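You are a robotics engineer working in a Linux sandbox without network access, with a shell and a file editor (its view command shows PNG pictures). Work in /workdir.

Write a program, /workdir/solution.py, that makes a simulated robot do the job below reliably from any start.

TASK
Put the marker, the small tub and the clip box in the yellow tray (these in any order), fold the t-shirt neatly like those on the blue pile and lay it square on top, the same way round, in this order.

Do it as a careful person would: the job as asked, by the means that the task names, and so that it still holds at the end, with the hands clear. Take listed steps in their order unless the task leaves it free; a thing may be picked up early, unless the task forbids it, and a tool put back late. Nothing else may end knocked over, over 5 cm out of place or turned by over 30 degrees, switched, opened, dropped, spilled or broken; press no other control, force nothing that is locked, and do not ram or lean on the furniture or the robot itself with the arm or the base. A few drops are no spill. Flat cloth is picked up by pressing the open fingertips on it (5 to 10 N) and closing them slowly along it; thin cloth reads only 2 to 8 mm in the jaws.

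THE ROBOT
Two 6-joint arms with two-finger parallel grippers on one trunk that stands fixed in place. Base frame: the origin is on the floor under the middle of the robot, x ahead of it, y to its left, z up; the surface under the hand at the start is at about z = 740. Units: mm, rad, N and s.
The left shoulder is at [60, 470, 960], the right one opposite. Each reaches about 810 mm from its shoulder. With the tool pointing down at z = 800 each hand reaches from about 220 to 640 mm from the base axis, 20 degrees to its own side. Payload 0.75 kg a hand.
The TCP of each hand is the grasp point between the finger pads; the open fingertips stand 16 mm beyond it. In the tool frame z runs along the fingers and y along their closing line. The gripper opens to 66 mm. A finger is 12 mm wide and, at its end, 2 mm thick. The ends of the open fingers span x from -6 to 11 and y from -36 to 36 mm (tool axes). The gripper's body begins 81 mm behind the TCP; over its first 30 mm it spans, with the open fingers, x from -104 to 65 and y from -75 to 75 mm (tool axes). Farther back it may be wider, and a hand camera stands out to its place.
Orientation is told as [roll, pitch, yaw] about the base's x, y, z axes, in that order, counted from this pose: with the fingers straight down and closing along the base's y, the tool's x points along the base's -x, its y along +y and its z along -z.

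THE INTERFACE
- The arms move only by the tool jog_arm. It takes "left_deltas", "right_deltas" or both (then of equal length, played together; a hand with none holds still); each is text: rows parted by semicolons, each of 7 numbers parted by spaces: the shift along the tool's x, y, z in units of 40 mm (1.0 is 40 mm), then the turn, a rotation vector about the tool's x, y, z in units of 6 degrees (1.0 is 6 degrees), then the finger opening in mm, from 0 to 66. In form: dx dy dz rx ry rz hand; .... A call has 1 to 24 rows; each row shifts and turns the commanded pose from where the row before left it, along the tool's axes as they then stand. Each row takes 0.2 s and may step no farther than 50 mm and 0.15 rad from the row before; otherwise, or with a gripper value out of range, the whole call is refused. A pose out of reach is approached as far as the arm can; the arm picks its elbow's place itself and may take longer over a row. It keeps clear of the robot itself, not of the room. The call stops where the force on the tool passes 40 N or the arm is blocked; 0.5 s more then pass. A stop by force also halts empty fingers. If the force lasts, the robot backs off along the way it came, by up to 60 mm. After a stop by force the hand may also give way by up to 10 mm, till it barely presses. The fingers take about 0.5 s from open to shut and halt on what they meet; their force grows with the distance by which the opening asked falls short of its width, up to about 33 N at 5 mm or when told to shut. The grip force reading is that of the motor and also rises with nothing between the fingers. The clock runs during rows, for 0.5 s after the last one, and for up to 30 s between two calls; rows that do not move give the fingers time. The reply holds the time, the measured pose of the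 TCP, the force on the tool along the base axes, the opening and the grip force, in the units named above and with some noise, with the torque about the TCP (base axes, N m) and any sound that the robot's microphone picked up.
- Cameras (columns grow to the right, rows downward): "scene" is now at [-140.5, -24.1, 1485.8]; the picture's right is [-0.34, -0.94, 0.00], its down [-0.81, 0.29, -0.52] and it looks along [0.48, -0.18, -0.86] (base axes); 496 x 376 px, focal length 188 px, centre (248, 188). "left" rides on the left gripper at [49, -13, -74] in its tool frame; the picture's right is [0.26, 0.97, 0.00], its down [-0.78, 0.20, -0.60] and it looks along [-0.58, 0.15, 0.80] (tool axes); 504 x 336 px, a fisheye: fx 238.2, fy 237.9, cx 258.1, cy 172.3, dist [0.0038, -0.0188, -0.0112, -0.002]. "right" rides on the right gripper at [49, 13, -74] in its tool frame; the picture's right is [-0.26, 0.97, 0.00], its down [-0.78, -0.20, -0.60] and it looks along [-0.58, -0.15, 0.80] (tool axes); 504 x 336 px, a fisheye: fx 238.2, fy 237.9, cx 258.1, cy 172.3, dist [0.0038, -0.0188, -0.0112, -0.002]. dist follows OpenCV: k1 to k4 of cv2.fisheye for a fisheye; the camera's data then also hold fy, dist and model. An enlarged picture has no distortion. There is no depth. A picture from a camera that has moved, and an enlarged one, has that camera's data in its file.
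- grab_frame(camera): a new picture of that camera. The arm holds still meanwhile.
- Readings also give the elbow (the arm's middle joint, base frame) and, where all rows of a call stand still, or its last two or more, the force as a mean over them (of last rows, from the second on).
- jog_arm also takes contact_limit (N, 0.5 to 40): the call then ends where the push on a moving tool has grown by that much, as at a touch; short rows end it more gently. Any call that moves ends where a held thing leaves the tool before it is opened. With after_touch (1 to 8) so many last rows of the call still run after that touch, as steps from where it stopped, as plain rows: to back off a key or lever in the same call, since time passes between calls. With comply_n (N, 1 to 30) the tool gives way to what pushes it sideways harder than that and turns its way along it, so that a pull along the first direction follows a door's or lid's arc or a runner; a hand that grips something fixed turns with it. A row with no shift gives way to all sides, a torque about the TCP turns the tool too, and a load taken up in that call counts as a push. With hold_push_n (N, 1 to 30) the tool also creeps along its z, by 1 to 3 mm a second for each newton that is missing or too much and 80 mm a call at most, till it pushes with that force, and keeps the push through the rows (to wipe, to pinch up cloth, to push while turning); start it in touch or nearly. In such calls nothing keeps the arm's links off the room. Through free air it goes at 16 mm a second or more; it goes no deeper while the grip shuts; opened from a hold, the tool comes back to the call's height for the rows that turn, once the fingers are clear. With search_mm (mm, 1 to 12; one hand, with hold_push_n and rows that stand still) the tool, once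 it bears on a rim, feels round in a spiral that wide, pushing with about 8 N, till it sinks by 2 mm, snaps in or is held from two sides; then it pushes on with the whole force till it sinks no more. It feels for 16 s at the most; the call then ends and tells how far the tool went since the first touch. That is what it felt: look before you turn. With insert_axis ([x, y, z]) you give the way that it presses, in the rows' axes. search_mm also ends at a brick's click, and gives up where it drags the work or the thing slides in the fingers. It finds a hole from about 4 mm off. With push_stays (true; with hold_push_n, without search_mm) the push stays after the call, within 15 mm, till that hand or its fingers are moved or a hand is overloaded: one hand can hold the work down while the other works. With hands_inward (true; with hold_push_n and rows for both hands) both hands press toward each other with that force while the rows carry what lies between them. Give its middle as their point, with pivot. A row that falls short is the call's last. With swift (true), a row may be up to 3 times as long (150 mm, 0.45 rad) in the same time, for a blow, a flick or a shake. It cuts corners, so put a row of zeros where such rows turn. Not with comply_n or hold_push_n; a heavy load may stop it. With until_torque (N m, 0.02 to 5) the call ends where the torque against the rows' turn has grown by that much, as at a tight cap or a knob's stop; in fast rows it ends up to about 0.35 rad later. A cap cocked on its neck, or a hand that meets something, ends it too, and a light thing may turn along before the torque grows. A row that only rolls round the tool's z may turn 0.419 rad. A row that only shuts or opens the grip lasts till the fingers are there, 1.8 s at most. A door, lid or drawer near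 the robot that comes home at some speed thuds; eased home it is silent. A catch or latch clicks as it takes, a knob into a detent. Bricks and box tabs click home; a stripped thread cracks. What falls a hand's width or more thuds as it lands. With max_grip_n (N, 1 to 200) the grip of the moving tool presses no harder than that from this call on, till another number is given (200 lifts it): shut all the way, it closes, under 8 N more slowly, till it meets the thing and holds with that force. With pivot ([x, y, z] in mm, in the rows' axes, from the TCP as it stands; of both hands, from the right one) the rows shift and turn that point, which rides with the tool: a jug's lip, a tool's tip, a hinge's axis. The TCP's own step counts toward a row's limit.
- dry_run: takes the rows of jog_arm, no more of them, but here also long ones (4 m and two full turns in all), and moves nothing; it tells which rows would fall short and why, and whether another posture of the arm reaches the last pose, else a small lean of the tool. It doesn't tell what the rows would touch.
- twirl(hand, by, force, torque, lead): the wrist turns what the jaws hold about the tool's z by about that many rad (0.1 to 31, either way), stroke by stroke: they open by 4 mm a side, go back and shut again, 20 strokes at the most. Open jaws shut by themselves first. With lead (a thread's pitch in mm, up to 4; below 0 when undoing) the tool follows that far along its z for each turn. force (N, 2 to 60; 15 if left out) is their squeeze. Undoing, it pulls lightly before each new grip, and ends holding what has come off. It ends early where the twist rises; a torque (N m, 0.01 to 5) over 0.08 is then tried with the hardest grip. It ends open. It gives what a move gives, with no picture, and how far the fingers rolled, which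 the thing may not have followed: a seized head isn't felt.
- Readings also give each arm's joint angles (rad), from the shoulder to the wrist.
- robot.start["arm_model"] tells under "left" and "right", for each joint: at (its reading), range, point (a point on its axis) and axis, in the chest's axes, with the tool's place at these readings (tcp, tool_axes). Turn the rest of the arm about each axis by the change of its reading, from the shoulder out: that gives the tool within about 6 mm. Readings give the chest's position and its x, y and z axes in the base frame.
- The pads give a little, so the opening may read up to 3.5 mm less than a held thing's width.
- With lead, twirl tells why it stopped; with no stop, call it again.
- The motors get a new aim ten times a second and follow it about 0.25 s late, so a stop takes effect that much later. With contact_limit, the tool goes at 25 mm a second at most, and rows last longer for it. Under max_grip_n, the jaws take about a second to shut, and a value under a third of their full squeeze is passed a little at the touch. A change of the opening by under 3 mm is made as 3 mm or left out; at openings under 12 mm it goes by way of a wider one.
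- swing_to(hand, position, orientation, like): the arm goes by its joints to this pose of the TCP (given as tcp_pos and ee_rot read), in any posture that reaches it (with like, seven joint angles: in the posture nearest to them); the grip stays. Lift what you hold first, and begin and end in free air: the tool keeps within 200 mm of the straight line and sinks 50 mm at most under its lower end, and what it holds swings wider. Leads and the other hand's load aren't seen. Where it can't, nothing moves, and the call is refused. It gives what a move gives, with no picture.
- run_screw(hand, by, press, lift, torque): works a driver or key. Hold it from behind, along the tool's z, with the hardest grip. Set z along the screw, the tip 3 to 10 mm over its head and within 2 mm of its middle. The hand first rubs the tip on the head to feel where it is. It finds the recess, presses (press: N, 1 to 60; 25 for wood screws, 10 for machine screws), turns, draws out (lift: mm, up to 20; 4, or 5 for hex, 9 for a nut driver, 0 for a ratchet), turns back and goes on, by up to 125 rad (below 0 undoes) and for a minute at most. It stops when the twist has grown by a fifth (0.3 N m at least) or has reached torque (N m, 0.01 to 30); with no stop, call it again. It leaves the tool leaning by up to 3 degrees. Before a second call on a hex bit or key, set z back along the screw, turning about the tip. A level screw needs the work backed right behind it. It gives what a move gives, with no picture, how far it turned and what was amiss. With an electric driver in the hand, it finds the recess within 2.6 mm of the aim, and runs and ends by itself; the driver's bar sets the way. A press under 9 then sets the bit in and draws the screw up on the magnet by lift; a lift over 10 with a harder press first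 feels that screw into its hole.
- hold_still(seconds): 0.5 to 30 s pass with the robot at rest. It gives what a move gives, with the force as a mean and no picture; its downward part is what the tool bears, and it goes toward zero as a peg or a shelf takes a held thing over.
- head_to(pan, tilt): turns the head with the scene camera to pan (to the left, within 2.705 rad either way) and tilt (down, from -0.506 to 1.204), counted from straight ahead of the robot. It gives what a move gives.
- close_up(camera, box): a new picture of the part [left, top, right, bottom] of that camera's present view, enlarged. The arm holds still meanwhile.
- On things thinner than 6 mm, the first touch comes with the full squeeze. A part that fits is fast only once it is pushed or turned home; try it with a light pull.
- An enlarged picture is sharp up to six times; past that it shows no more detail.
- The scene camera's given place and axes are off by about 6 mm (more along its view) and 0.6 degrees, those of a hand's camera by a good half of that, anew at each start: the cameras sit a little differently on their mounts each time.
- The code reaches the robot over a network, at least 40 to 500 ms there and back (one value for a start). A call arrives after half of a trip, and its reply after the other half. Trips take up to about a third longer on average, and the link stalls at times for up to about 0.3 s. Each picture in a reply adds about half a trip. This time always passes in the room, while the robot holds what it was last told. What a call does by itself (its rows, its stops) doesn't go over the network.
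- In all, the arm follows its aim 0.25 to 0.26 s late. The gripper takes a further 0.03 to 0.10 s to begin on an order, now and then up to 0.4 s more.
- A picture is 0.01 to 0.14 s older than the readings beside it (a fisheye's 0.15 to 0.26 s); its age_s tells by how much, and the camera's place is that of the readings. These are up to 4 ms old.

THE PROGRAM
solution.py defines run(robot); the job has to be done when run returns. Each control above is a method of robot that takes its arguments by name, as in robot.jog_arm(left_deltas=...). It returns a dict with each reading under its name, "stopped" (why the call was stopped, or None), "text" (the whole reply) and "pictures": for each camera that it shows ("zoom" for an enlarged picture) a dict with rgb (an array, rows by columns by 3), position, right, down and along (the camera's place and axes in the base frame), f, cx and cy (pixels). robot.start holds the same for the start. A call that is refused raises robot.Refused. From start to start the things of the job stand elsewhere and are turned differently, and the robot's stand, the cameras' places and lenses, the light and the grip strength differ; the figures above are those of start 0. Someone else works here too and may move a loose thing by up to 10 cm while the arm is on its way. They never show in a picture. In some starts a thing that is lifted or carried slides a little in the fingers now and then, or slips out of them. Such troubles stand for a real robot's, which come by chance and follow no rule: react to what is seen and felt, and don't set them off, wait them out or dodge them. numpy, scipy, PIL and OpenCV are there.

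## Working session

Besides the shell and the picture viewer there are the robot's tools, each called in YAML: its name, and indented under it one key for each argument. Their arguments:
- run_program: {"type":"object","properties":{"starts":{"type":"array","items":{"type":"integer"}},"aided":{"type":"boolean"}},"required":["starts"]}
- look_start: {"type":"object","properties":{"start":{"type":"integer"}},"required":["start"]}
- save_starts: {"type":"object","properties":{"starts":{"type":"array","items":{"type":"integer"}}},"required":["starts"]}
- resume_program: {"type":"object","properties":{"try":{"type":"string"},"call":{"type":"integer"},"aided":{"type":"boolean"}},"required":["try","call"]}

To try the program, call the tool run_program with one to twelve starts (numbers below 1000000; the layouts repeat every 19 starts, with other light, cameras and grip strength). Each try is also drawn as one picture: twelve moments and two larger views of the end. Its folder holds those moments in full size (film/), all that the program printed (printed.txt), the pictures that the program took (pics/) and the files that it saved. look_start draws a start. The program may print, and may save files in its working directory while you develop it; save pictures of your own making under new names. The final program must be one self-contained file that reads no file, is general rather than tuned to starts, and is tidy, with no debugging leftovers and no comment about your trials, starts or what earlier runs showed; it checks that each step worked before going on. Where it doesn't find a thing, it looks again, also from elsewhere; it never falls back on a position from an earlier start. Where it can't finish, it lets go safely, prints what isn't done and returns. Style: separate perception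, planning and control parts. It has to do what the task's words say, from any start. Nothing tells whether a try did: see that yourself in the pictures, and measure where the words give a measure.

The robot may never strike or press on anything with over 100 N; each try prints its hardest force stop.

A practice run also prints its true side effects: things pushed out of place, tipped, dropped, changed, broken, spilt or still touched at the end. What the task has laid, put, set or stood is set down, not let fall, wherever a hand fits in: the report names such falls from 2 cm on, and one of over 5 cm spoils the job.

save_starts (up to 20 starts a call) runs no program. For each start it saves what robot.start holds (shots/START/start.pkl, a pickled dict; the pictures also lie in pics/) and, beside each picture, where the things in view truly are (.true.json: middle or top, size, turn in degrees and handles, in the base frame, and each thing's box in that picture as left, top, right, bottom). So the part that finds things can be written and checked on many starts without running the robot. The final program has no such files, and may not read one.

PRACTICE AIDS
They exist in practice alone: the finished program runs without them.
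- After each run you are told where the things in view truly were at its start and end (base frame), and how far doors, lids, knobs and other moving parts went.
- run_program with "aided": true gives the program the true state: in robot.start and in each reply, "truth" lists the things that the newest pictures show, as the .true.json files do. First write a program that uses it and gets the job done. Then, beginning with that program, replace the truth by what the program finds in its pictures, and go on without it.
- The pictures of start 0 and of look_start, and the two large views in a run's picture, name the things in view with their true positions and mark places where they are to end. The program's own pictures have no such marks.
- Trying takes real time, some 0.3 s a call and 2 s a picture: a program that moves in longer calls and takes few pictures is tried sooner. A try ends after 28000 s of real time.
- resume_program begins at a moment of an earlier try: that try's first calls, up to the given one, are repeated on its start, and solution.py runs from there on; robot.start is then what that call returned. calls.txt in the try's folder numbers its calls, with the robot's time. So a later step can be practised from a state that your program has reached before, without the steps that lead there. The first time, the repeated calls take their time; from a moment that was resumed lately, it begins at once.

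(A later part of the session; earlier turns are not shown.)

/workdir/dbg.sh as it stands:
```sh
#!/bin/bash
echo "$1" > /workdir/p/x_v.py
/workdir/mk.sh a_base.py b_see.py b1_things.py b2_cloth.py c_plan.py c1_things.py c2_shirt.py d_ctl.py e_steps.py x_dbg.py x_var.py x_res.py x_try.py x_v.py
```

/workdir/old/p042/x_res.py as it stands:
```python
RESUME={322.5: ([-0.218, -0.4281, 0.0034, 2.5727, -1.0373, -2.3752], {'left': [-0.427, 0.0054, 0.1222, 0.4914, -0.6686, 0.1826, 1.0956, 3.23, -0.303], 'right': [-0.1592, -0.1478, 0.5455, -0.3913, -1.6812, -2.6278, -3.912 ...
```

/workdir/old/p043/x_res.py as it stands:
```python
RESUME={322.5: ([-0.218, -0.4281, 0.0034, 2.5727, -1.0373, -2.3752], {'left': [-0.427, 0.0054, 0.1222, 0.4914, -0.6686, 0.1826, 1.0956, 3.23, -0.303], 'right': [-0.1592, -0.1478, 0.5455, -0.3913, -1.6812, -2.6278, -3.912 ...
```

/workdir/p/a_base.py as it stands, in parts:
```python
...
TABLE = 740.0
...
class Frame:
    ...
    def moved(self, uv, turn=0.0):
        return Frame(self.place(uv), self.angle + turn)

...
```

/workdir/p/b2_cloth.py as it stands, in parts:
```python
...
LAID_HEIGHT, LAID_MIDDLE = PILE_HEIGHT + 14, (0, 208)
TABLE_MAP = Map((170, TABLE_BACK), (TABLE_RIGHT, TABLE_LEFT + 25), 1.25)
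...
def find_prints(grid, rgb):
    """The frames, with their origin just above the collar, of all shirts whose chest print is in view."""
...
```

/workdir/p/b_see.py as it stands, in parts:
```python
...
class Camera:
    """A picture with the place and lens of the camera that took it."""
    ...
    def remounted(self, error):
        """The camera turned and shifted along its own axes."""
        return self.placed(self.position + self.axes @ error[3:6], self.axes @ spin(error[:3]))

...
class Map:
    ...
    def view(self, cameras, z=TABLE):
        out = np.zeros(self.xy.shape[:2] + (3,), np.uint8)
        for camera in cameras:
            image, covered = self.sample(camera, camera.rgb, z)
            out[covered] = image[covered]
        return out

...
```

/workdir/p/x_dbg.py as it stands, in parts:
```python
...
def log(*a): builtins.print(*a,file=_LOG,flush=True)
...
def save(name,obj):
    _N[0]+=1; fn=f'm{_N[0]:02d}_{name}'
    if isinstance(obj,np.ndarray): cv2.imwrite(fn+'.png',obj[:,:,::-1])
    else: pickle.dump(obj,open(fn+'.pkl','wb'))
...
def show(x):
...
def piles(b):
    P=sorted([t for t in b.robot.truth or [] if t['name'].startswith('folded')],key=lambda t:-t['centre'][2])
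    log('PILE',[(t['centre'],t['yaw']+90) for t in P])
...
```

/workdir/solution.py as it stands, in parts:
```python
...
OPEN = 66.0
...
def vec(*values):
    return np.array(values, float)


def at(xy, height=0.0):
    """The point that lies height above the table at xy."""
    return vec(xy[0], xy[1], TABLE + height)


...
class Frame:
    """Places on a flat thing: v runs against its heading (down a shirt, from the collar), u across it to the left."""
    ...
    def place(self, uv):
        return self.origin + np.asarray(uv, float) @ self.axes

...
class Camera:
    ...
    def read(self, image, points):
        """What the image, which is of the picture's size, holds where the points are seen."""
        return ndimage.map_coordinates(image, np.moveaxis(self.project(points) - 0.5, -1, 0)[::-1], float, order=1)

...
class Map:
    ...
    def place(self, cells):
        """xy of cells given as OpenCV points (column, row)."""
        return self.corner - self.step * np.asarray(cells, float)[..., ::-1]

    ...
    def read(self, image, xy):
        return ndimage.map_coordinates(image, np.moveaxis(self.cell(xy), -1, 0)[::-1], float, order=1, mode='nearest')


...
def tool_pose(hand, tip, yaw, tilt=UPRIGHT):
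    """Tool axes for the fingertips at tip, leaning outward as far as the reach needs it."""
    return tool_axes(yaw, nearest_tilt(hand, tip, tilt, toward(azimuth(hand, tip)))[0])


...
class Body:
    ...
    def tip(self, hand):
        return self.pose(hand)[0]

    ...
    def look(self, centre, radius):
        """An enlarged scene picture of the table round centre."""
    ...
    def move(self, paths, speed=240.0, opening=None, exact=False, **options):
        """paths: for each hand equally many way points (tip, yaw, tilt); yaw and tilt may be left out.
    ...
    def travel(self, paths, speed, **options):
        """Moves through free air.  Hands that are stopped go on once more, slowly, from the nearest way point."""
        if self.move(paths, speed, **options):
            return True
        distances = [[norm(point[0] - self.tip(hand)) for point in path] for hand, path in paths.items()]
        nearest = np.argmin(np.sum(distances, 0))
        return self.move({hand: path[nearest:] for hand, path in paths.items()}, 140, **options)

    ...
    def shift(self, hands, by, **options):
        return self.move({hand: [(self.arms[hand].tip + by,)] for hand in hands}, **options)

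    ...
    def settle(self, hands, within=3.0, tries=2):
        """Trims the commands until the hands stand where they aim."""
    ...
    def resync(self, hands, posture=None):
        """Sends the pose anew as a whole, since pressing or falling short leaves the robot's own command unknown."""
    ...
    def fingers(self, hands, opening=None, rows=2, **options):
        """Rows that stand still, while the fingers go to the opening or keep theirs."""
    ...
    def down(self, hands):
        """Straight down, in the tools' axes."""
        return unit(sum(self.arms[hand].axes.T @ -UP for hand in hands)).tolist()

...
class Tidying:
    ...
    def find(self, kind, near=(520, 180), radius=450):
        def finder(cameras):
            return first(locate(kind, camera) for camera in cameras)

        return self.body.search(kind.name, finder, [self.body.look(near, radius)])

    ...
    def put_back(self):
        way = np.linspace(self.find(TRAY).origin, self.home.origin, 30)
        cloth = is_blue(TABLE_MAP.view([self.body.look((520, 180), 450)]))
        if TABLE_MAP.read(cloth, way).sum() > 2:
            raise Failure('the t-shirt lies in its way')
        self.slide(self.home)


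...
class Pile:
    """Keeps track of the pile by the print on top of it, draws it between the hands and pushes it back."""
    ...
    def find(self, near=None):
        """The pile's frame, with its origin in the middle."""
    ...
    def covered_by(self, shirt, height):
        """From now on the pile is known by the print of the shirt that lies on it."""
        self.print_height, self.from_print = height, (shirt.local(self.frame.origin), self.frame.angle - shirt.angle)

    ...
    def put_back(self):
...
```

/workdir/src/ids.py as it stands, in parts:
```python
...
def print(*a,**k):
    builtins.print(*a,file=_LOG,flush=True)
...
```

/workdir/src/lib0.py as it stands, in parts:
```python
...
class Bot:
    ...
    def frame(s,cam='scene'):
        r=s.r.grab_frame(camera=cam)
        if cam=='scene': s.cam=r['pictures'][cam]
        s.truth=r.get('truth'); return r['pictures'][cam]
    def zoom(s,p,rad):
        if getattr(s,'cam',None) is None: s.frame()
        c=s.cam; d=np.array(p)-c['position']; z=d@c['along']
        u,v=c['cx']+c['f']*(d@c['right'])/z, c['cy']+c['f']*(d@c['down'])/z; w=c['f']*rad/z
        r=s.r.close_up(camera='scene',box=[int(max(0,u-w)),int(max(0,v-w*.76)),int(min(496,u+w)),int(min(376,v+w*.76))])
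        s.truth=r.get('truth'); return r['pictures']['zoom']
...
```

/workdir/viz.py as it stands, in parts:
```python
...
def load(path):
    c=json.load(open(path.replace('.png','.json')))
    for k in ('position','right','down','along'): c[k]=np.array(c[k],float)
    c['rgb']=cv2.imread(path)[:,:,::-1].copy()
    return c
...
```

```bash
cd /workdir; sed -n 261,405p p/e_steps.py; sed -n 135,153p p/c2_shirt.py; cat p/b2_cloth.py
```

```text
        clear = {hand: arm.tip - 45 * arm.axes[:, 2] + vec(*away, 15) for hand, arm in body.arms.items()}
        body.move({hand: [(tip,), (tip + vec(*away, 85),)] for hand, tip in clear.items()}, speed=200)

    def put_down(self):
        """Draws whatever the hands still hold onto the table and lays it down there."""
        body = self.body
        for hand in HANDS:
            if body.width(hand) < 1.2:
                body.fingers([hand], 40)
                body.rise([hand], 200)
        holding = [hand for hand in HANDS if body.arms[hand].opening == 0]
        if len(holding) == 1:
            body.park(hands=set(HANDS) - set(holding))
            side = SIDE[holding[0]]
            body.move({holding[0]: [(at((450, 150 * side), 660), 0, UPRIGHT), (at((620, 200 * side), 420),),
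                                    (at((560, 300 * side), 200),)]})
        if holding:
            middle = np.mean([body.tip(hand) for hand in holding], 0)
            tips = {hand: body.tip(hand) + vec(np.clip(middle[0], 450, 560) - middle[0], 0, 0) for hand in holding}
            body.move({hand: [(tip, np.clip(body.arms[hand].yaw, *(azimuth(hand, tip) + vec(-120, 120))))]
                       for hand, tip in tips.items()})
            floor = 90 if self.pile.frame and self.pile.frame.origin[1] > -450 else 50
            body.shift(holding, vec(0, 0, TABLE + floor - min(body.tip(hand)[2] for hand in holding)), speed=150)
            body.fingers(holding, 40)
            body.shift(holding, vec(0, 0, 140))

    def shake_out(self):
        holds = self.pinch(plan_shaking_holds(self.see(4)[0]), {LEFT: 1.5, RIGHT: 1.5}, clear=35)
        for paths, speed in zip(plan_shaking(holds), (320, 240, 240)):
            self.carry(paths, speed, exact=False)
        self.let_go(40, (-8, 0))
        for hand in HANDS:
            tip, axes = self.body.pose(hand)
            if clings(self.body.look(tip, 150), tip, axes):
                self.body.move({hand: [(tip - (80, 0, 0), yaw, UPRIGHT) for yaw in (0, 70, -50)]})

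    def smooth(self):
        """Draws the wrinkles out of the open shirt; gives its frame and its hem."""
        for tries_left in (2, 1, 0):
            cloth, shirt = self.see(4, 100)
            if not shirt:
                break
            hem = cloth.lower_edge(shirt)
            shorter_side = min(SMOOTHING_LINES, key=hem)
            lack = SHIRT_LENGTH - hem(shorter_side)
            if -25 < lack < (SMOOTH if tries_left else 70):
                return shirt, hem
            if not tries_left or not 0 < lack < 130:
                break
            self.body.drag(*plan_smoothing(shirt, hem, shorter_side), 4, 8)
        raise Mishap('the t-shirt does not lie open and smooth')

    def fold_across(self, shirt, hem):
        turn, draw = plan_cross_fold(shirt, self.pinch(plan_cross_holds(shirt, hem), {LEFT: 2.8, RIGHT: 2.8}))
        self.carry(turn, 220)
        self.body.fingers(HANDS)
        self.carry(draw, 170)
        self.let_go(22)

    def see_folded(self):
        """The cloth and the frame of the cross-folded shirt."""
        cloth, shirt = self.see(8, 180)
        if not shirt or abs(cloth.lower_edge(shirt)(0) - PILE_LENGTH) > 50:
            raise Mishap('the t-shirt is not folded across')
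        return cloth, shirt

    def unpleat(self):
        """Draws out a pleat in the shoulder that is to be lifted."""
        for _ in range(2):
            cloth, shirt = self.see_folded()
            droop = cloth.shoulder_droop(shirt)
            if droop < 12.5:
                return
            self.body.drag(*plan_unpleating(shirt, droop), 8, 8)

    def lay_on_pile(self):
        body, pile = self.body, self.pile
        cloth, shirt = self.see_folded()
        fold = cloth.lower_edge(shirt)
        inward = {LEFT: -8 * shirt.axes[1], RIGHT: 14 * shirt.axes[1]}
        holds = self.pinch(plan_side_holds(shirt, fold), {LEFT: 2.6, RIGHT: 5.4}, inward, push=12)
        self.carry(plan_laying(shirt, fold, holds, pile.frame)[0], 200)
        body.fingers(HANDS, rows=3)
        left, right = (body.tip(hand) for hand in HANDS)
        skew = hanging_skew(body.look(left - (0, 0, 170), 280), left, right)
        _, turn, *laying = plan_laying(shirt, fold, holds, pile.frame, skew)
        self.carry(turn, 200)
        body.fingers(HANDS, rows=3)
        for leg in laying:
            self.carry(leg, 155)
        self.let_go(22, 10 * pile.frame.axes[0])
        body.park()

    def pat_down(self):
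        """Flattens the folds that still stand round, and checks how the shirt lies."""
        body, pile = self.body, self.pile
        for holds in plan_patting(pile.frame):
            body.drag(holds, holds, LAID_HEIGHT - 2, 10)
        body.park()
        rgb = TABLE_MAP.view([body.look(at(pile.frame.origin, LAID_HEIGHT), 320)], TABLE + LAID_HEIGHT)
        for laid in find_prints(TABLE_MAP, rgb):
            pile.covered_by(laid, LAID_HEIGHT)
            if pile.frame.near(laid.moved(LAID_MIDDLE), 25, 10):
                return
        raise Failure('the t-shirt does not lie square on the pile')

    def run(self):
        for tries_left in (2, 1, 0):
            try:
                self.shake_out()
                self.fold_across(*self.smooth())
                self.unpleat()
                break
            except Mishap:
                if not tries_left:
                    raise
                self.put_down()
        self.pile.fetch()
        self.lay_on_pile()
        self.pat_down()


# ---------------------------------------------------------------- control: the job

def run(robot):
    body = Body(robot)
    tidying, pile = Tidying(body), Pile(body)
    folding = Folding(body, pile)

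    def attempt(what, *steps):
        try:
            for step in steps:
                step()
            return True
        except Exception as trouble:
            print(f'Not done: {what} ({trouble}).')
            with suppress(Failure, robot.Refused):
                folding.put_down()
                body.park()
            return False

    if attempt('the three things are not all in the tray, and the t-shirt is not folded', body.calibrate, tidying.fill):
        attempt('the t-shirt is not folded neatly on the pile', pile.find, tidying.clear_away, folding.run)
        attempt('the pile is not where it stood', pile.put_back)
        attempt('the filled tray is not where it stood', tidying.put_back, tidying.fill)
def plan_drawing(pile, goal, grips):
    """Where the hands press on the pile's top, at the grips (u, v), and where they take it."""
    starts, ends = {}, {}
    for hand, grip in grips.items():
        xy = pile.place(grip)
        yaw = azimuth(hand, xy) if len(grips) > 1 else 20
        starts[hand] = Hold(xy, yaw, level_tilt(hand, at(xy, PILE_HEIGHT), yaw)[0], 20 if len(grips) > 1 else OPEN)
        ends[hand] = replace(starts[hand], xy=goal.place(grip), yaw=yaw + goal.angle - pile.angle)
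    return starts, ends


def pushed(pile, length, turn, count=6):
    """The places that the pile takes when it is pushed along an arc, square to its left side."""
    frames = [pile]
    for _ in range(count):
        frames.append(frames[-1].moved((0, 0), turn / count / 2).moved((-length / count, 0), turn / count / 2))
    return frames




# ---------------------------------------------------------------- perception: cloth

SHIRT_LENGTH = 679.0
PRINT_LENGTH, PRINT_PLACE, PRINT_SLANT = 143.0, vec(-3.5, 189), 1.6
SHOULDER_LINE = np.array([(120, 140, 160, 180), (20, 30, 40, 51)])
PILE_HALF, PILE_LENGTH, PILE_HEIGHT = 143.0, 372.0, 39.0
LAID_HEIGHT, LAID_MIDDLE = PILE_HEIGHT + 14, (0, 208)
TABLE_MAP = Map((170, TABLE_BACK), (TABLE_RIGHT, TABLE_LEFT + 25), 1.25)


def read_print(grid, ink, red, blue):
    """The shirt's frame if the ink is its chest print: a white word with a line of orange letters below it."""
    warmth = red / blue
    white = np.median(warmth[ink & (blue >= np.percentile(blue[ink], 75))])
    word = grid.xy[ink & (red > 0.6 * np.percentile(red[ink], 90)) & (warmth < 1.12 * white)]
    if len(word) * grid.step ** 2 < 800:
        return None
    middle, along, length = main_axis(word)
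    letters = Frame(middle, along + 90).local(grid.xy[ink & (warmth >= np.percentile(warmth[ink], 88))])
    angle = wrap(along + 90 + PRINT_SLANT + 180 * (np.median(letters[:, 1]) < 0))
    return Frame(middle, angle).moved(-PRINT_PLACE) if abs(length - PRINT_LENGTH) < 45 else None


def find_prints(grid, rgb):
    """The frames, with their origin just above the collar, of all shirts whose chest print is in view."""
    red, _, blue = channels(rgb) + 5
    frames = []
    for cloth in blobs(is_blue(rgb), 20000 / grid.step ** 2):
        ink = (ndimage.binary_erosion(ndimage.binary_fill_holes(cloth), iterations=6)
               & (red / blue > np.median((red / blue)[cloth]) + 0.2) & (red > 1.5 * np.median(red[cloth])))
        patches = blobs(cv2.dilate(ink.astype(np.uint8), np.ones((int(24 / grid.step),) * 2)), 5000 / grid.step ** 2)
        frames += [read_print(grid, ink & patch, red, blue) for patch in patches]
    return [frame for frame in frames if frame]


class Cloth:
    """The outline of a piece of cloth in a view from above."""

    def __init__(self, grid, mask):
        self.grid = grid
        within, without = (ndimage.distance_transform_edt(part) for part in (mask, ~mask))
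        self.depth = grid.step * (within - without - mask + 0.5)

    def inside(self, xy):
        """How far inside the outline the points lie."""
        return self.grid.read(self.depth, np.atleast_2d(xy))

    def end(self, frame, starts, way):
        """For each start (u, v), how far the cloth goes on from there in the direction way of the frame."""
        steps = np.arange(0.0, 600.0)
        lines = (frame.place(start + np.outer(steps, way)) for start in starts)
        return np.array([steps[np.argmax(self.inside(line) < 0)] for line in lines])

    def lower_edge(self, shirt):
        """The straight line that gives v along the cloth's lower edge for each u of the shirt's frame."""
        across = np.arange(-140.0, 141.0, 20.0)
        ends = 200 + self.end(shirt, [(u, 200) for u in across], (0, 1))
        return np.poly1d(theilslopes(ends, across, method='joint')[:2])

    def shoulder_droop(self, shirt):
        """How much lower than on a smooth shirt the outline of the shoulder runs, where the side is to be folded."""
        return np.max(150 - self.end(shirt, [(u, 150) for u in SHOULDER_LINE[0]], (0, -1)) - SHOULDER_LINE[1])

    def outermost_hold(self, direction, opening, margin):
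        """The place and yaw farthest out in the direction with both open fingertips that far within the cloth."""
        places = self.grid.xy[(self.depth > 9) & (self.depth < 60) & (self.grid.xy[..., 0] > TABLE_FRONT + 35)]
        best = (-np.inf,)
        for yaw in direction + np.arange(-90.0, 90.0, 5.0):
            spread = opening / 2 * toward(yaw + 90)
            depth = np.minimum(self.inside(places + spread), self.inside(places - spread))
            merit = places @ toward(direction) + 2 * np.minimum(depth, margin)
            best = max(best, (merit.max(), *places[np.argmax(merit)], yaw))
        return vec(*best[1:3]), best[3]


def find_cloth(grid, rgb, ignore):
    """The largest piece of blue cloth beside what is to be ignored, or None."""
    parts = blobs(is_blue(rgb) & ~ignore, 10000 / grid.step ** 2)
    return Cloth(grid, ndimage.binary_fill_holes(parts[0])) if parts else None


def clings(camera, tip, axes):
    """Whether cloth hangs from the open fingertips, which the camera sees against the bare table."""
    across, down = np.meshgrid(np.arange(-30.0, 31.0, 5.0), np.arange(0.0, 25.0, 8.0))
    below = tip + across[..., None] * axes[:, 1] - down[..., None] * UP
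    return camera.read(is_blue(camera.rgb), below).mean() > 0.3


def hanging_skew(camera, left, right):
    """How much higher than the right hand the left one has to be for the edge of the cloth beside it to hang plumb."""
    outward = unit((left - right) * (1, 1, 0))
    depths, steps = np.arange(60.0, 301.0, 10.0), np.arange(110.0, -70.0, -1.0)
    blue = camera.read(is_blue(camera.rgb), left + steps[:, None] * outward - depths[:, None, None] * UP) > 0.5
    found = blue.any(1) & ~blue[:, 0]
    if found.mean() < 0.6:
        return 0.0
    slope = theilslopes(steps[blue.argmax(1)][found], depths[found])[0]
    return np.clip(left[2] - right[2] - slope * norm(left - right), -30, 35)
```

```bash
cd /workdir; ls shots | tr '\n' ' ' | cut -c1-600; echo; python3 - <<'E'
print(166%19)
E
cat runs/047_start166/printed.txt; ls runs/047_start166/pics | tail -22; cat tmp/cl.py
```

```text
0 1 10 11 12 13 14 146 149 15 152 154 16 17 18 2 3 4 5 6 7 8 9 

14
299_zoom.json
299_zoom.png
307_zoom.json
307_zoom.png
317_zoom.json
317_zoom.png
318_zoom.json
318_zoom.png
319_zoom.json
319_zoom.png
320_zoom.json
320_zoom.png
321_zoom.json
321_zoom.png
325_left.json
325_left.png
336_zoom.json
336_zoom.png
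337_zoom.json
337_zoom.png
338_zoom.json
338_zoom.png
import sys; sys.path.insert(0,'.')
from meas import *
# cl.py RUN [starts] : clean runs; shirt after patting in the frame of the pile as seen before laying
run=sys.argv[1]
ds=sorted(glob.glob(f'runs/{run}*'),key=lambda d:int(re.findall(r'start(\d+)',d)[0]))
if len(sys.argv)>2 and sys.argv[2]: ds=[d for d in ds if re.findall(r'start(\d+)',d)[0] in sys.argv[2].split(',')]
def num(f): return int(f.split('/')[-1][:3])
def looks(d):
    fs=sorted(glob.glob(d+'/pics/*zoom.png')); n=[num(f) for f in fs]
    gaps=[(b-a,k) for k,(a,b) in enumerate(zip(n,n[1:])) if b-a>45 and a>180]
    k=gaps[-1][1]
    return fs,k   # k: hanging look, k+1: after patting, k-3: pile, k-2,k-1: folded
if __name__=='__main__':
    ims=[];lab=[];raw=[]
    for d in ds:
        s=re.findall(r'start(\d+)',d)[0]
        try: fs,k=looks(d)
        except IndexError: print(s,'no laying'); continue
        c0,c1=Camera(load(fs[k-3])),Camera(load(fs[k+1]))
        ps=[f for f in find_prints(TABLE_MAP,TABLE_MAP.view([c0],TABLE+34)) if abs(wrap(f.angle))<60]
        fr=ps[0]
        im=framed(c1,fr,792)
        m=is_blue(im[:,:,::-1]); m=ndimage.binary_fill_holes(blobs(m)[0])
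        U=230-np.arange(460); V=-70+np.arange(510)
        rows=[np.flatnonzero(m[v+70]) for v in range(40,341,20)]
        L=[U[r[0]] for r in rows]; R=[U[r[-1]] for r in rows]
        cols=[np.flatnonzero(m[:,230-u]) for u in range(120,-121,-30)]
        laid=find_prints(TABLE_MAP,TABLE_MAP.view([c1],TABLE+LAID_HEIGHT))
        print(s,'left',min(L),max(L),'right',max(R),min(R),'far',[int(V[c[0]]) for c in cols],'near',[int(V[c[-1]]) for c in cols],'print',[(fr.local(l.origin).round().tolist(),round(l.angle-fr.angle,1)) for l in laid])
        ims.append(box(im)); lab.append(s)
    cv2.imwrite('tmp/b.png',sheet(ims,4 if len(ims)>4 else 2,lab))
```

save_starts:
  starts: [166]

```text
shots/166: start.pkl, pics/000_scene.true.json, pics/000_right.true.json, pics/000_left.true.json
```

```bash
cd /workdir; python3 tmp/recal.py 047 166:271 > tmp/res166.txt; cat tmp/res166.txt; python3 - <<'E'
import json
t=json.load(open('/workdir/shots/166/pics/000_scene.true.json'))
t=t if isinstance(t,list) else t.get('things',t)
for x in t: print({k:v for k,v in x.items() if k in('name','centre','top','yaw','size')})
E
cat p/x_var.py; sed -n 1,60p p/c_plan.py
```

```text
RESUME= {333.0: ([0.3885, -0.6284, 0.0782, 1.9687, -5.6189, -10.0221], {'left': [-0.768, 0.233, 0.0387, 3.1111, 0.3509, -2.1373, 1.6087, -2.5292, 0.3487], 'right': [-0.7833, 0.497, -0.1085, 2.9653, 0.4487, 4.423, 1.6212, -0.4987, 3.3713]}, {'left': [-0.114, 0.0157, -0.0282, 4.4006, 1.3034, 0.156], 'right': [-0.1384, -0.2824, -0.148, 0.7754, 0.0563, -5.2167]})}
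{'name': 'marker', 'centre': [619.0, 189.0, 750.0], 'size': [120.0, 20.0, 20.0], 'yaw': -68.0}
{'name': 'yellow tray', 'top': [376.0, 238.0, 744.0], 'size': [210.0, 140.0], 'yaw': -91.0}
{'name': 'small tub', 'centre': [513.0, 254.0, 763.0], 'size': [52.0, 52.0, 47.0], 'yaw': -90.0}
{'name': 'clip box', 'centre': [504.0, 75.0, 754.0], 'size': [70.0, 45.0, 28.0], 'yaw': -117.0}
{'name': 'work t-shirt', 'centre': [543.0, -171.0, 757.0]}
_carry=Folding.carry
def carry(s,paths,speed,**k):
    _carry(s,paths,speed,**k)
    if speed==155: s.body.look(at(s.pile.frame.place((-40,100)),150),300); save('phang',LOOKS[-1]['cam']['rgb']); save('stage',dict(LOOKS[-1],pile=(s.pile.frame.origin,s.pile.frame.angle),tips={h:s.body.tip(h) for h in HANDS}))
Folding.carry=carry
_sd=Cloth.shoulder_droop
def sd(s,sh):
    o=_sd(s,sh); log('DROOP',round(o,1)); return o
Cloth.shoulder_droop=sd
_le=Cloth.lower_edge
def le(s,sh):
    o=_le(s,sh); log('EDGE',show(o)); return o
Cloth.lower_edge=le
_cl=clings
def clings(*a):
    o=_cl(*a); log('CLINGS',o); return o

_drag0=Body.drag
def drag(s,a,b,h,p):
    def rep(n):
        s.look((440,-190),320); t=truth(s,'work t-shirt'); fr=Frame(*PF[0]) 
        if t: log('REPORT',n,'top',t['top_z']-779,'mid',t['centre'][2]-779,sorted((fr.local(t['corners'])+(0,186)).round().tolist()))
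    if a is b and not PF[1:]: rep('before'); PF.append(1); save('laid',LOOKS[-1])
    _drag0(s,a,b,h,p)
    if a is b: rep('pat')
Body.drag=drag
PF=[]; _ppat=plan_patting
def plan_patting(p):
    PF.append((p.origin,p.angle)); return _ppat(p)


# ---------------------------------------------------------------- planning: tool poses

WRIST_REACH, TRUNK_FRONT = 592.0, 200.0
UPRIGHT = np.zeros(2)
LEANS = np.arange(-60.0, 130.0, 0.25)


def tool_axes(yaw, tilt):
    """tilt is the direction in which the fingers point away from straight down, as long as the angle."""
    return spin(vec(tilt[1], -tilt[0], 0)) @ spin(vec(0, 0, yaw)) @ TOOL_DOWN


def yaw_and_tilt(axes, near):
    """The reverse of tool_axes, with the yaw that is nearest to the given one."""
    fingers = axes[:, 2]
    tilt = unit(fingers[:2]) * heading((-fingers[2], norm(fingers[:2])))
    return near - spin_of(tool_axes(near, tilt).T @ axes)[2], tilt


def steepest_tilt(tip):
    """The most that a hand may lean without its body touching the table."""
    return 45 + 0.5 * max(tip[2] - TABLE - 20, 0)


def strain(hand, tip, tilts):
    """For each tilt, by how much the pose is beyond the arm, how straight the wrist is and how stretched the arm."""
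    angles = np.radians(norm(tilts)) + 1e-9
    fingers = np.c_[np.radians(tilts) * (np.sin(angles) / angles)[:, None], -np.cos(angles)]
    distance, shoulder, forearm = arm_angles(hand, tip - (WRIST_TO_TCP + TCP_TO_TIP) * fingers)
    outward = toward(azimuth(hand, tip))
    bend = np.subtract(*(np.arctan2(v[:, :2] @ outward, -v[:, 2]) for v in (forearm, fingers)))
    beyond = (np.maximum(distance - WRIST_REACH, 0) + 200 * np.maximum(shoulder - 1.17, 0)
              + 100 * np.maximum(bend - 2.0, 0) + 10 * np.maximum(norm(tilts) - steepest_tilt(tip), 0))
    return beyond, 20 * np.maximum(0.6 - bend, 0), 20 * np.maximum(shoulder - 1.07, 0)


def nearest_tilt(hand, tip, wanted, way):
    """The tilt that the arm allows, changed from the wanted one along way, and by how much even that is beyond it."""
    tilts = wanted + np.outer(LEANS, way)
    beyond, straight, stretched = strain(hand, tip, tilts)
    best = np.argmin(beyond + straight + stretched * max(1 - norm(wanted) / 15, 0) + 0.1 * abs(LEANS))
    return tilts[best], beyond[best]


def tool_pose(hand, tip, yaw, tilt=UPRIGHT):
    """Tool axes for the fingertips at tip, leaning outward as far as the reach needs it."""
    return tool_axes(yaw, nearest_tilt(hand, tip, tilt, toward(azimuth(hand, tip)))[0])


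def within_reach(hand, tcp, axes):
    """The tool axes, leaned outward about the TCP just enough for the arm to get there."""
    angles = np.arange(0.0, 10.0, 0.25)
    poses = spin(np.outer(angles, unit(np.cross(axes[:, 2], tcp - SHOULDER[hand])))) @ axes
    distance, shoulder, _ = arm_angles(hand, tcp - WRIST_TO_TCP * poses[:, :, 2])
    beyond = np.maximum(distance - WRIST_REACH - 7, 0) + 200 * np.maximum(shoulder - 1.21, 0)
    return poses[np.argmin(beyond + 0.1 * angles)]
```

```bash
cd /workdir; cat > tmp/h166.py <<'E'
import sys; sys.path.insert(0,'.'); sys.path.insert(0,'tmp')
from meas import *
d='runs/047_start166'
fs=sorted(glob.glob(d+'/pics/*zoom.png'))
sc=np.array([0.3885, -0.6284, 0.0782, 1.9687, -5.6189, -10.0221])
for f in fs:
    n=int(f.split('/')[-1][:3])
    if n<30 or 235<n<285:
        c=Camera(load(f)).remounted(sc)
        h=34 if n<230 else LAID_HEIGHT
        print(n,[(p.moved((0,186 if n<230 else 208)).origin.round().tolist(),round(p.angle,1)) for p in find_prints(TABLE_MAP,TABLE_MAP.view([c],TABLE+h))])
E
python3 tmp/h166.py
```

```text
6 []
7 []
8 [([634.0, -721.0], np.float64(1.9))]
9 [([634.0, -721.0], np.float64(1.9))]
280 [([449.0, -197.0], np.float64(-18.4))]
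281 [([450.0, -198.0], np.float64(-18.5))]
```

```bash
cd /workdir; cp p/x_res.py old/x_res152.py; cp tmp/res166.txt p/x_res.py; cat > tmp/v166.py <<'E'
def touch(body,hand,tag):
    for _ in range(3):
        z0=body.tip(hand)[2]
        body.fingers([hand],rows=4,hold_push_n=5,insert_axis=body.down([hand]))
        if z0-body.tip(hand)[2]<1.5: break
    log('TOUCH',tag,body.tip(hand).round(1),'fingers',body.pose(hand)[1][:,2].round(2),'y',body.pose(hand)[1][:,1].round(2))
    body.shift([hand],vec(0,0,45)); body.resync([hand])
def push(self, hand, path):
    body = self.body
    def pose(frame, back, height):
        return at(frame.place((back, 0)), height), frame.angle - 90, -28 * frame.axes[0]
    askew = max(abs(tool_pose(hand, *pose(frame, 0, 12))[2, 1]) for frame in path)
    log('PATH',show(path),'askew',askew)
    body.travel({hand: [pose(path[0], 50, 180)]}, 450, opening=OPEN if askew < 0.08 else 14)
    body.move({hand: [pose(path[0], 42, 45)]})
    body.settle([hand], within=4)
    if body.move({hand: [pose(path[0], 40, 13)]}, speed=100):
        body.settle([hand], tries=1)
        for part in (path[:3],path[3:5],path[5:]):
            body.move({hand: [pose(frame, 0, 12) for frame in part]}, speed=110)
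            body.look(body.tip(hand),120); piles(body); save('push',LOOKS[-1]['cam']['rgb'])
    arm = body.arms[hand]
    body.move({hand: [(arm.tip + vec(*path[-1].axes[0] * 40, 0),)]})
    touch(body,hand,'end')
    body.move({hand: [pose(path[0], 40, 45)]}); body.move({hand: [pose(path[0], 40, 13)]}, speed=100)
    touch(body,hand,'start')
    body.move({hand: [(arm.tip + vec(0,0,150),)]})
Pile.push=push
def trial(body,pile,F):
    pile.home=Frame((634,-721),1.9); pile.print_height=LAID_HEIGHT; pile.from_print=((0,208),0)
    f=pile.find(vec(580,-600))
    P=sorted([t for t in body.robot.truth or [] if t['name'].startswith('folded')],key=lambda t:-t['centre'][2])
    if P:
        laid=f.moved((0,-208)); pile.frame=Frame(P[0]['centre'][:2],P[0]['yaw']+90); pile.covered_by(laid,LAID_HEIGHT)
    log('FROMPRINT',pile.from_print)
    pile.put_back()
E
./dbg.sh "$(cat tmp/v166.py)"; python3 -c "import ast;ast.parse(open('solution.py').read())"
```

```text
(no output)
```

resume_program:
  try: "047_start166"
  call: 271
  aided: true

```text
start 166: the program ran to its end; ended at 383 s after 50 calls; force stops 0; side effects: none; picture: runs/049_start166/film.png
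truly, at the start (base frame, mm): marker middle [619.0, 189.0, 750.0], turned -68.0 degrees; yellow tray top [376.0, 238.0, 744.0], turned -91.0 degrees; small tub middle [513.0, 254.0, 763.0], turned -90.0 degrees; clip box middle [504.0, 75.0, 754.0], turned -117.0 degrees; work t-shirt middle [543.0, -171.0, 757.0], its own corners (two of the hem, then the upper outer ends) [[769.0, -449.0, 742.0], [292.0, -436.0, 742.0], [457.0, 14.0, 743.0], [637.0, 0.0, 741.0]], the middle of its top edge [566.0, -48.0, 776.0], 49% lying open
truly, at the end (base frame, mm): marker middle [773.0, 511.0, 754.0], turned 0.0 degrees; small tub middle [720.0, 447.0, 767.0], turned -5.0 degrees; clip box middle [820.0, 448.0, 758.0], turned 2.0 degrees; work t-shirt middle [622.0, -741.0, 788.0], its own corners (two of the hem, then the upper outer ends) [[753.0, -688.0, 784.0], [723.0, -770.0, 790.0], [691.0, -710.0, 780.0], [675.0, -801.0, 789.0]], the middle of its top edge [817.0, -755.0, 781.0], 31% lying open
```

```bash
cd /workdir; cp old/sol047.py solution.py; cut -c1-260 runs/049_start166/log.txt; ls runs/049_start166
```

```text
## Pile.find ([ 580. -600.]) call 0 t 333.0 real 875
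=> find F(611,-548;29.1)
PILE []
FROMPRINT ((0, 208), 0)
## Pile.put_back () call 1 t 333.0 real 875
## Pile.find ([ 610.7 -547.9]) call 1 t 333.0 real 875
=> find F(611,-548;29.3)
PILE []
PATH (F(588,-397;29.3), F(616,-422;23.7), F(641,-449;18.1), F(664,-479;12.5), F(684,-511;6.9), F(700,-545;1.3), F(713,-581;-4.3)) askew 0.36367847201849135
  #3 t=335.7 r=877 n=7 {'swift': True} R[ 558. -355.  918.] e[-5. -2. -2.] a[-0.  1.  0.] F[-4. -2. -0.] w13.4 
  #4 t=336.9 r=877 n=3 {} R[ 564. -361.  790.] e[-3. -1.  5.] a[-0.  0. -0.] F[1. 2. 2.] w13.4 
  #5 t=337.7 r=878 n=1 {} R[ 567. -361.  782.] e[-1. -2. -3.] a[-0.  0.  0.] F[-1. -0.  2.] w13.4 
  #6 t=338.6 r=878 n=2 {} R[ 565. -364.  749.] e[-3. -3. -4.] a[-1.  1.  0.] F[-4. -2.  2.] w13.4 
  #7 t=339.5 r=879 n=1 {} R[ 570. -362.  751.] e[ 1. -1. -2.] a[-0.  0.  0.] F[-5. -2.  1.] w13.4 
  #8 t=341.3 r=886 n=6 {} R[ 645. -438.  759.] e[ 3. 11.  7.] a[ 1. -1.  1.] F[-9.  1.  6.] w13.8 
PILE [([627.0, -592.0, 769.0], 12.0), ([639.0, -577.0, 749.0], 11.0)]
  #10 t=342.8 r=896 n=4 {} R[ 688. -497.  762.] e[ 5. 15. 10.] a[ 1. -1.  1.] F[-12.   4.  10.] w13.6 
PILE [([637.0, -644.0, 769.0], 0.0), ([655.0, -631.0, 749.0], -1.0)]
  #12 t=344.4 r=904 n=4 {} R[ 723. -573.  766.] e[10.  8. 14.] a[ 1. -1.  1.] F[ 4.  2. 12.] w13.1 
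PILE [([635.0, -704.0, 769.0], -16.0), ([657.0, -661.0, 749.0], -6.0)]
  #14 t=345.3 r=911 n=1 {} R[ 722. -563.  766.] e[  6. -23.  14.] a[-1. -1. -1.] F[ 2. -6.  5.] w13.1 
  #15 t=346.6 r=916 n=4 {'hold_push_n': 5, 'insert_axis': [0.4676875921245769, -0.37801870471704363, 0.7989807088139013]} R[ 722. -559.  766.] e[  6. -18.  14.] a[-1. -1. -1.] F[ 5. -5.  7.] w13.0 
TOUCH end [ 722.5 -559.1  765.7] fingers [ 0.3 -0.5 -0.8] y [0.9 0.  0.4]
  #16 t=347.6 r=919 n=2 {} R[ 712. -540.  777.] e[-10.  19. -34.] a[ 0.  2. -0.] F[ 3. -0. -3.] w13.4 
  #18 t=350.7 r=922 n=8 {} R[ 560. -367.  767.] e[ -8.  -5. -18.] a[-0.  2. -1.] F[ 7.  3. -2.] w13.4 
  #19 t=351.6 r=922 n=2 {} R[ 565. -365.  754.] e[-3. -3.  1.] a[ 1. -0. -1.] F[-2. -1.  2.] w13.4 
  #20 t=353.0 r=923 n=4 {'hold_push_n': 5, 'insert_axis': [0.46947156231641923, 1.889682433142817e-17, 0.8829475919759793]} R[ 565. -365.  744.] e[-4. -4. -9.] a[ 1. -0. -1.] F[-4. -0.  5.] w13.9 
  #21 t=354.4 r=924 n=4 {'hold_push_n': 5, 'insert_axis': [0.46947156231641923, 1.889682433142817e-17, 0.8829475919759793]} R[ 565. -365.  743.] e[ 0.  0. -0.] a[ 1. -0. -0.] F[-5. -2.  8.] w14.2 
TOUCH start [ 564.8 -365.   743.4] fingers [ 0.2 -0.4 -0.9] y [0.9 0.5 0. ]
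  #22 t=355.4 r=924 n=2 {} R[ 561. -365.  769.] e[ -4.   0. -19.] a[0. 1. 0.] F[ 5.  2. -3.] w13.4 
  #24 t=357.6 r=925 n=4 {} R[ 562. -366.  915.] e[ -3.  -1. -24.] a[0. 2. 0.] F[-1. -1. -3.] w13.4 
## Pile.find ([ 648.6 -719.1]) call 24 t 357.6 real 925
  #25 t=359.4 r=926 n=6 {'swift': True} R[ 129. -716. 1065.] e[-1.  4. -5.] a[-0.  0.  0.] F[-2.  3. -3.] w13.4 
=> find F(642,-697;-9.2)
PILE []
PATH (F(606,-546;-9.2), F(603,-551;-8.3), F(599,-557;-7.3), F(596,-562;-6.3), F(593,-567;-5.4), F(591,-572;-4.4), F(588,-578;-3.5)) askew 9.807203715299949e-17
  #27 t=361.8 r=928 n=7 {'swift': True} R[ 613. -495.  914.] e[-0.  2. -6.] a[1. 1. 0.] F[-8. -1. -1.] w65.9 
  #28 t=363.0 r=928 n=3 {} R[ 613. -501.  786.] e[0. 4. 1.] a[0. 0. 0.] F[2. 0. 1.] w65.9 
  #29 t=364.0 r=929 n=2 {} R[ 613. -503.  762.] e[0. 3. 9.] a[-0. -0. -0.] F[-1.  3. 11.] w65.0 
  #30 t=364.8 r=930 n=1 {} R[ 614. -504.  762.] e[2. 3. 9.] a[-0. -1.  0.] F[-7.  4. 17.] w64.5 
  #31 t=366.3 r=937 n=4 {} R[ 610. -537.  762.] e[10. 19. 10.] a[ 0. -2.  2.] F[ 9. 10. 18.] w65.4 
PILE [([642.0, -718.0, 769.0], -12.0), ([659.0, -667.0, 749.0], 0.0)]
  #33 t=367.4 r=941 n=2 {} R[ 604. -550.  762.] e[11. 18. 10.] a[ 1. -2.  2.] F[ 8. 10. 19.] w65.3 
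PILE [([643.0, -727.0, 769.0], -10.0), ([657.0, -674.0, 749.0], 1.0)]
  #35 t=368.5 r=948 n=2 {} R[ 600. -561.  762.] e[12. 17. 10.] a[ 0. -2.  2.] F[ 8. 11. 21.] w65.3 
PILE [([643.0, -738.0, 769.0], -8.0), ([656.0, -683.0, 749.0], 3.0)]
  #37 t=369.4 r=955 n=1 {} R[ 595. -556.  762.] e[  5. -18.  10.] a[-1. -2. -1.] F[-2. -7. 14.] w65.9 
  #38 t=370.8 r=962 n=4 {'hold_push_n': 5, 'insert_axis': [0.4694715623164192, -1.894830919334208e-17, 0.8829475919759793]} R[ 593. -553.  762.] e[  3. -15.  10.] a[-1. -1. -1.] F[ 1. -6. 10.] w65.9 
TOUCH end [ 593.1 -552.9  762.2] fingers [-0.  -0.5 -0.9] y [ 1.  -0.1  0. ]
  #39 t=371.8 r=967 n=2 {} R[ 582. -540.  781.] e[-11.  13. -26.] a[0. 3. 0.] F[ 7. -1. -2.] w65.9 
  #41 t=373.6 r=969 n=2 {} R[ 609. -510.  783.] e[-3. -3. -2.] a[0. 1. 1.] F[-9. -2.  1.] w65.9 
  #42 t=374.6 r=969 n=2 {} R[ 606. -508.  751.] e[-6. -1. -2.] a[ 0.  1. -0.] F[-8. -1.  1.] w65.9 
  #43 t=376.0 r=970 n=4 {'hold_push_n': 5, 'insert_axis': [0.46947156231641923, -1.0320185389032288e-17, 0.8829475919759793]} R[ 607. -508.  744.] e[-5. -1. -9.] a[-0.  1. -0.] F[-12.  -0.   7.] w65.0 
  #44 t=377.3 r=971 n=4 {'hold_push_n': 5, 'insert_axis': [0.46947156231641923, -1.0320185389032288e-17, 0.8829475919759793]} R[ 608. -508.  744.] e[ 0. -0. -0.] a[-0.  1. -0.] F[-9.  0.  7.] w65.0 
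TOUCH start [ 607.5 -507.7  743.8] fingers [-0.1 -0.5 -0.9] y [ 1.  -0.2 -0. ]
  #45 t=378.4 r=971 n=2 {} R[ 604. -508.  770.] e[ -3.  -0. -19.] a[-0.  3.  0.] F[ 9.  1. -2.] w65.9 
  #47 t=380.6 r=972 n=4 {} R[ 605. -507.  913.] e[ -3.   1. -26.] a[-0.  3.  1.] F[-1. -0. -2.] w65.9 
## Pile.find ([ 639.4 -724.2]) call 47 t 380.6 real 972
  #48 t=382.7 r=973 n=6 {'swift': True} R[ 133. -717. 1064.] e[ 3.  3. -6.] a[0. 0. 0.] F[-2.  2. -2.] w65.9 
=> find F(644,-736;-1.8)
PILE []
=> put_back None
calls.txt
film
film.png
log.txt
m01_pile.pkl
m02_pile.pkl
m03_push.png
m04_push.png
m05_push.png
m06_pile.pkl
m07_push.png
m08_push.png
m09_push.png
m10_pile.pkl
pics
printed.txt
solution.py
```

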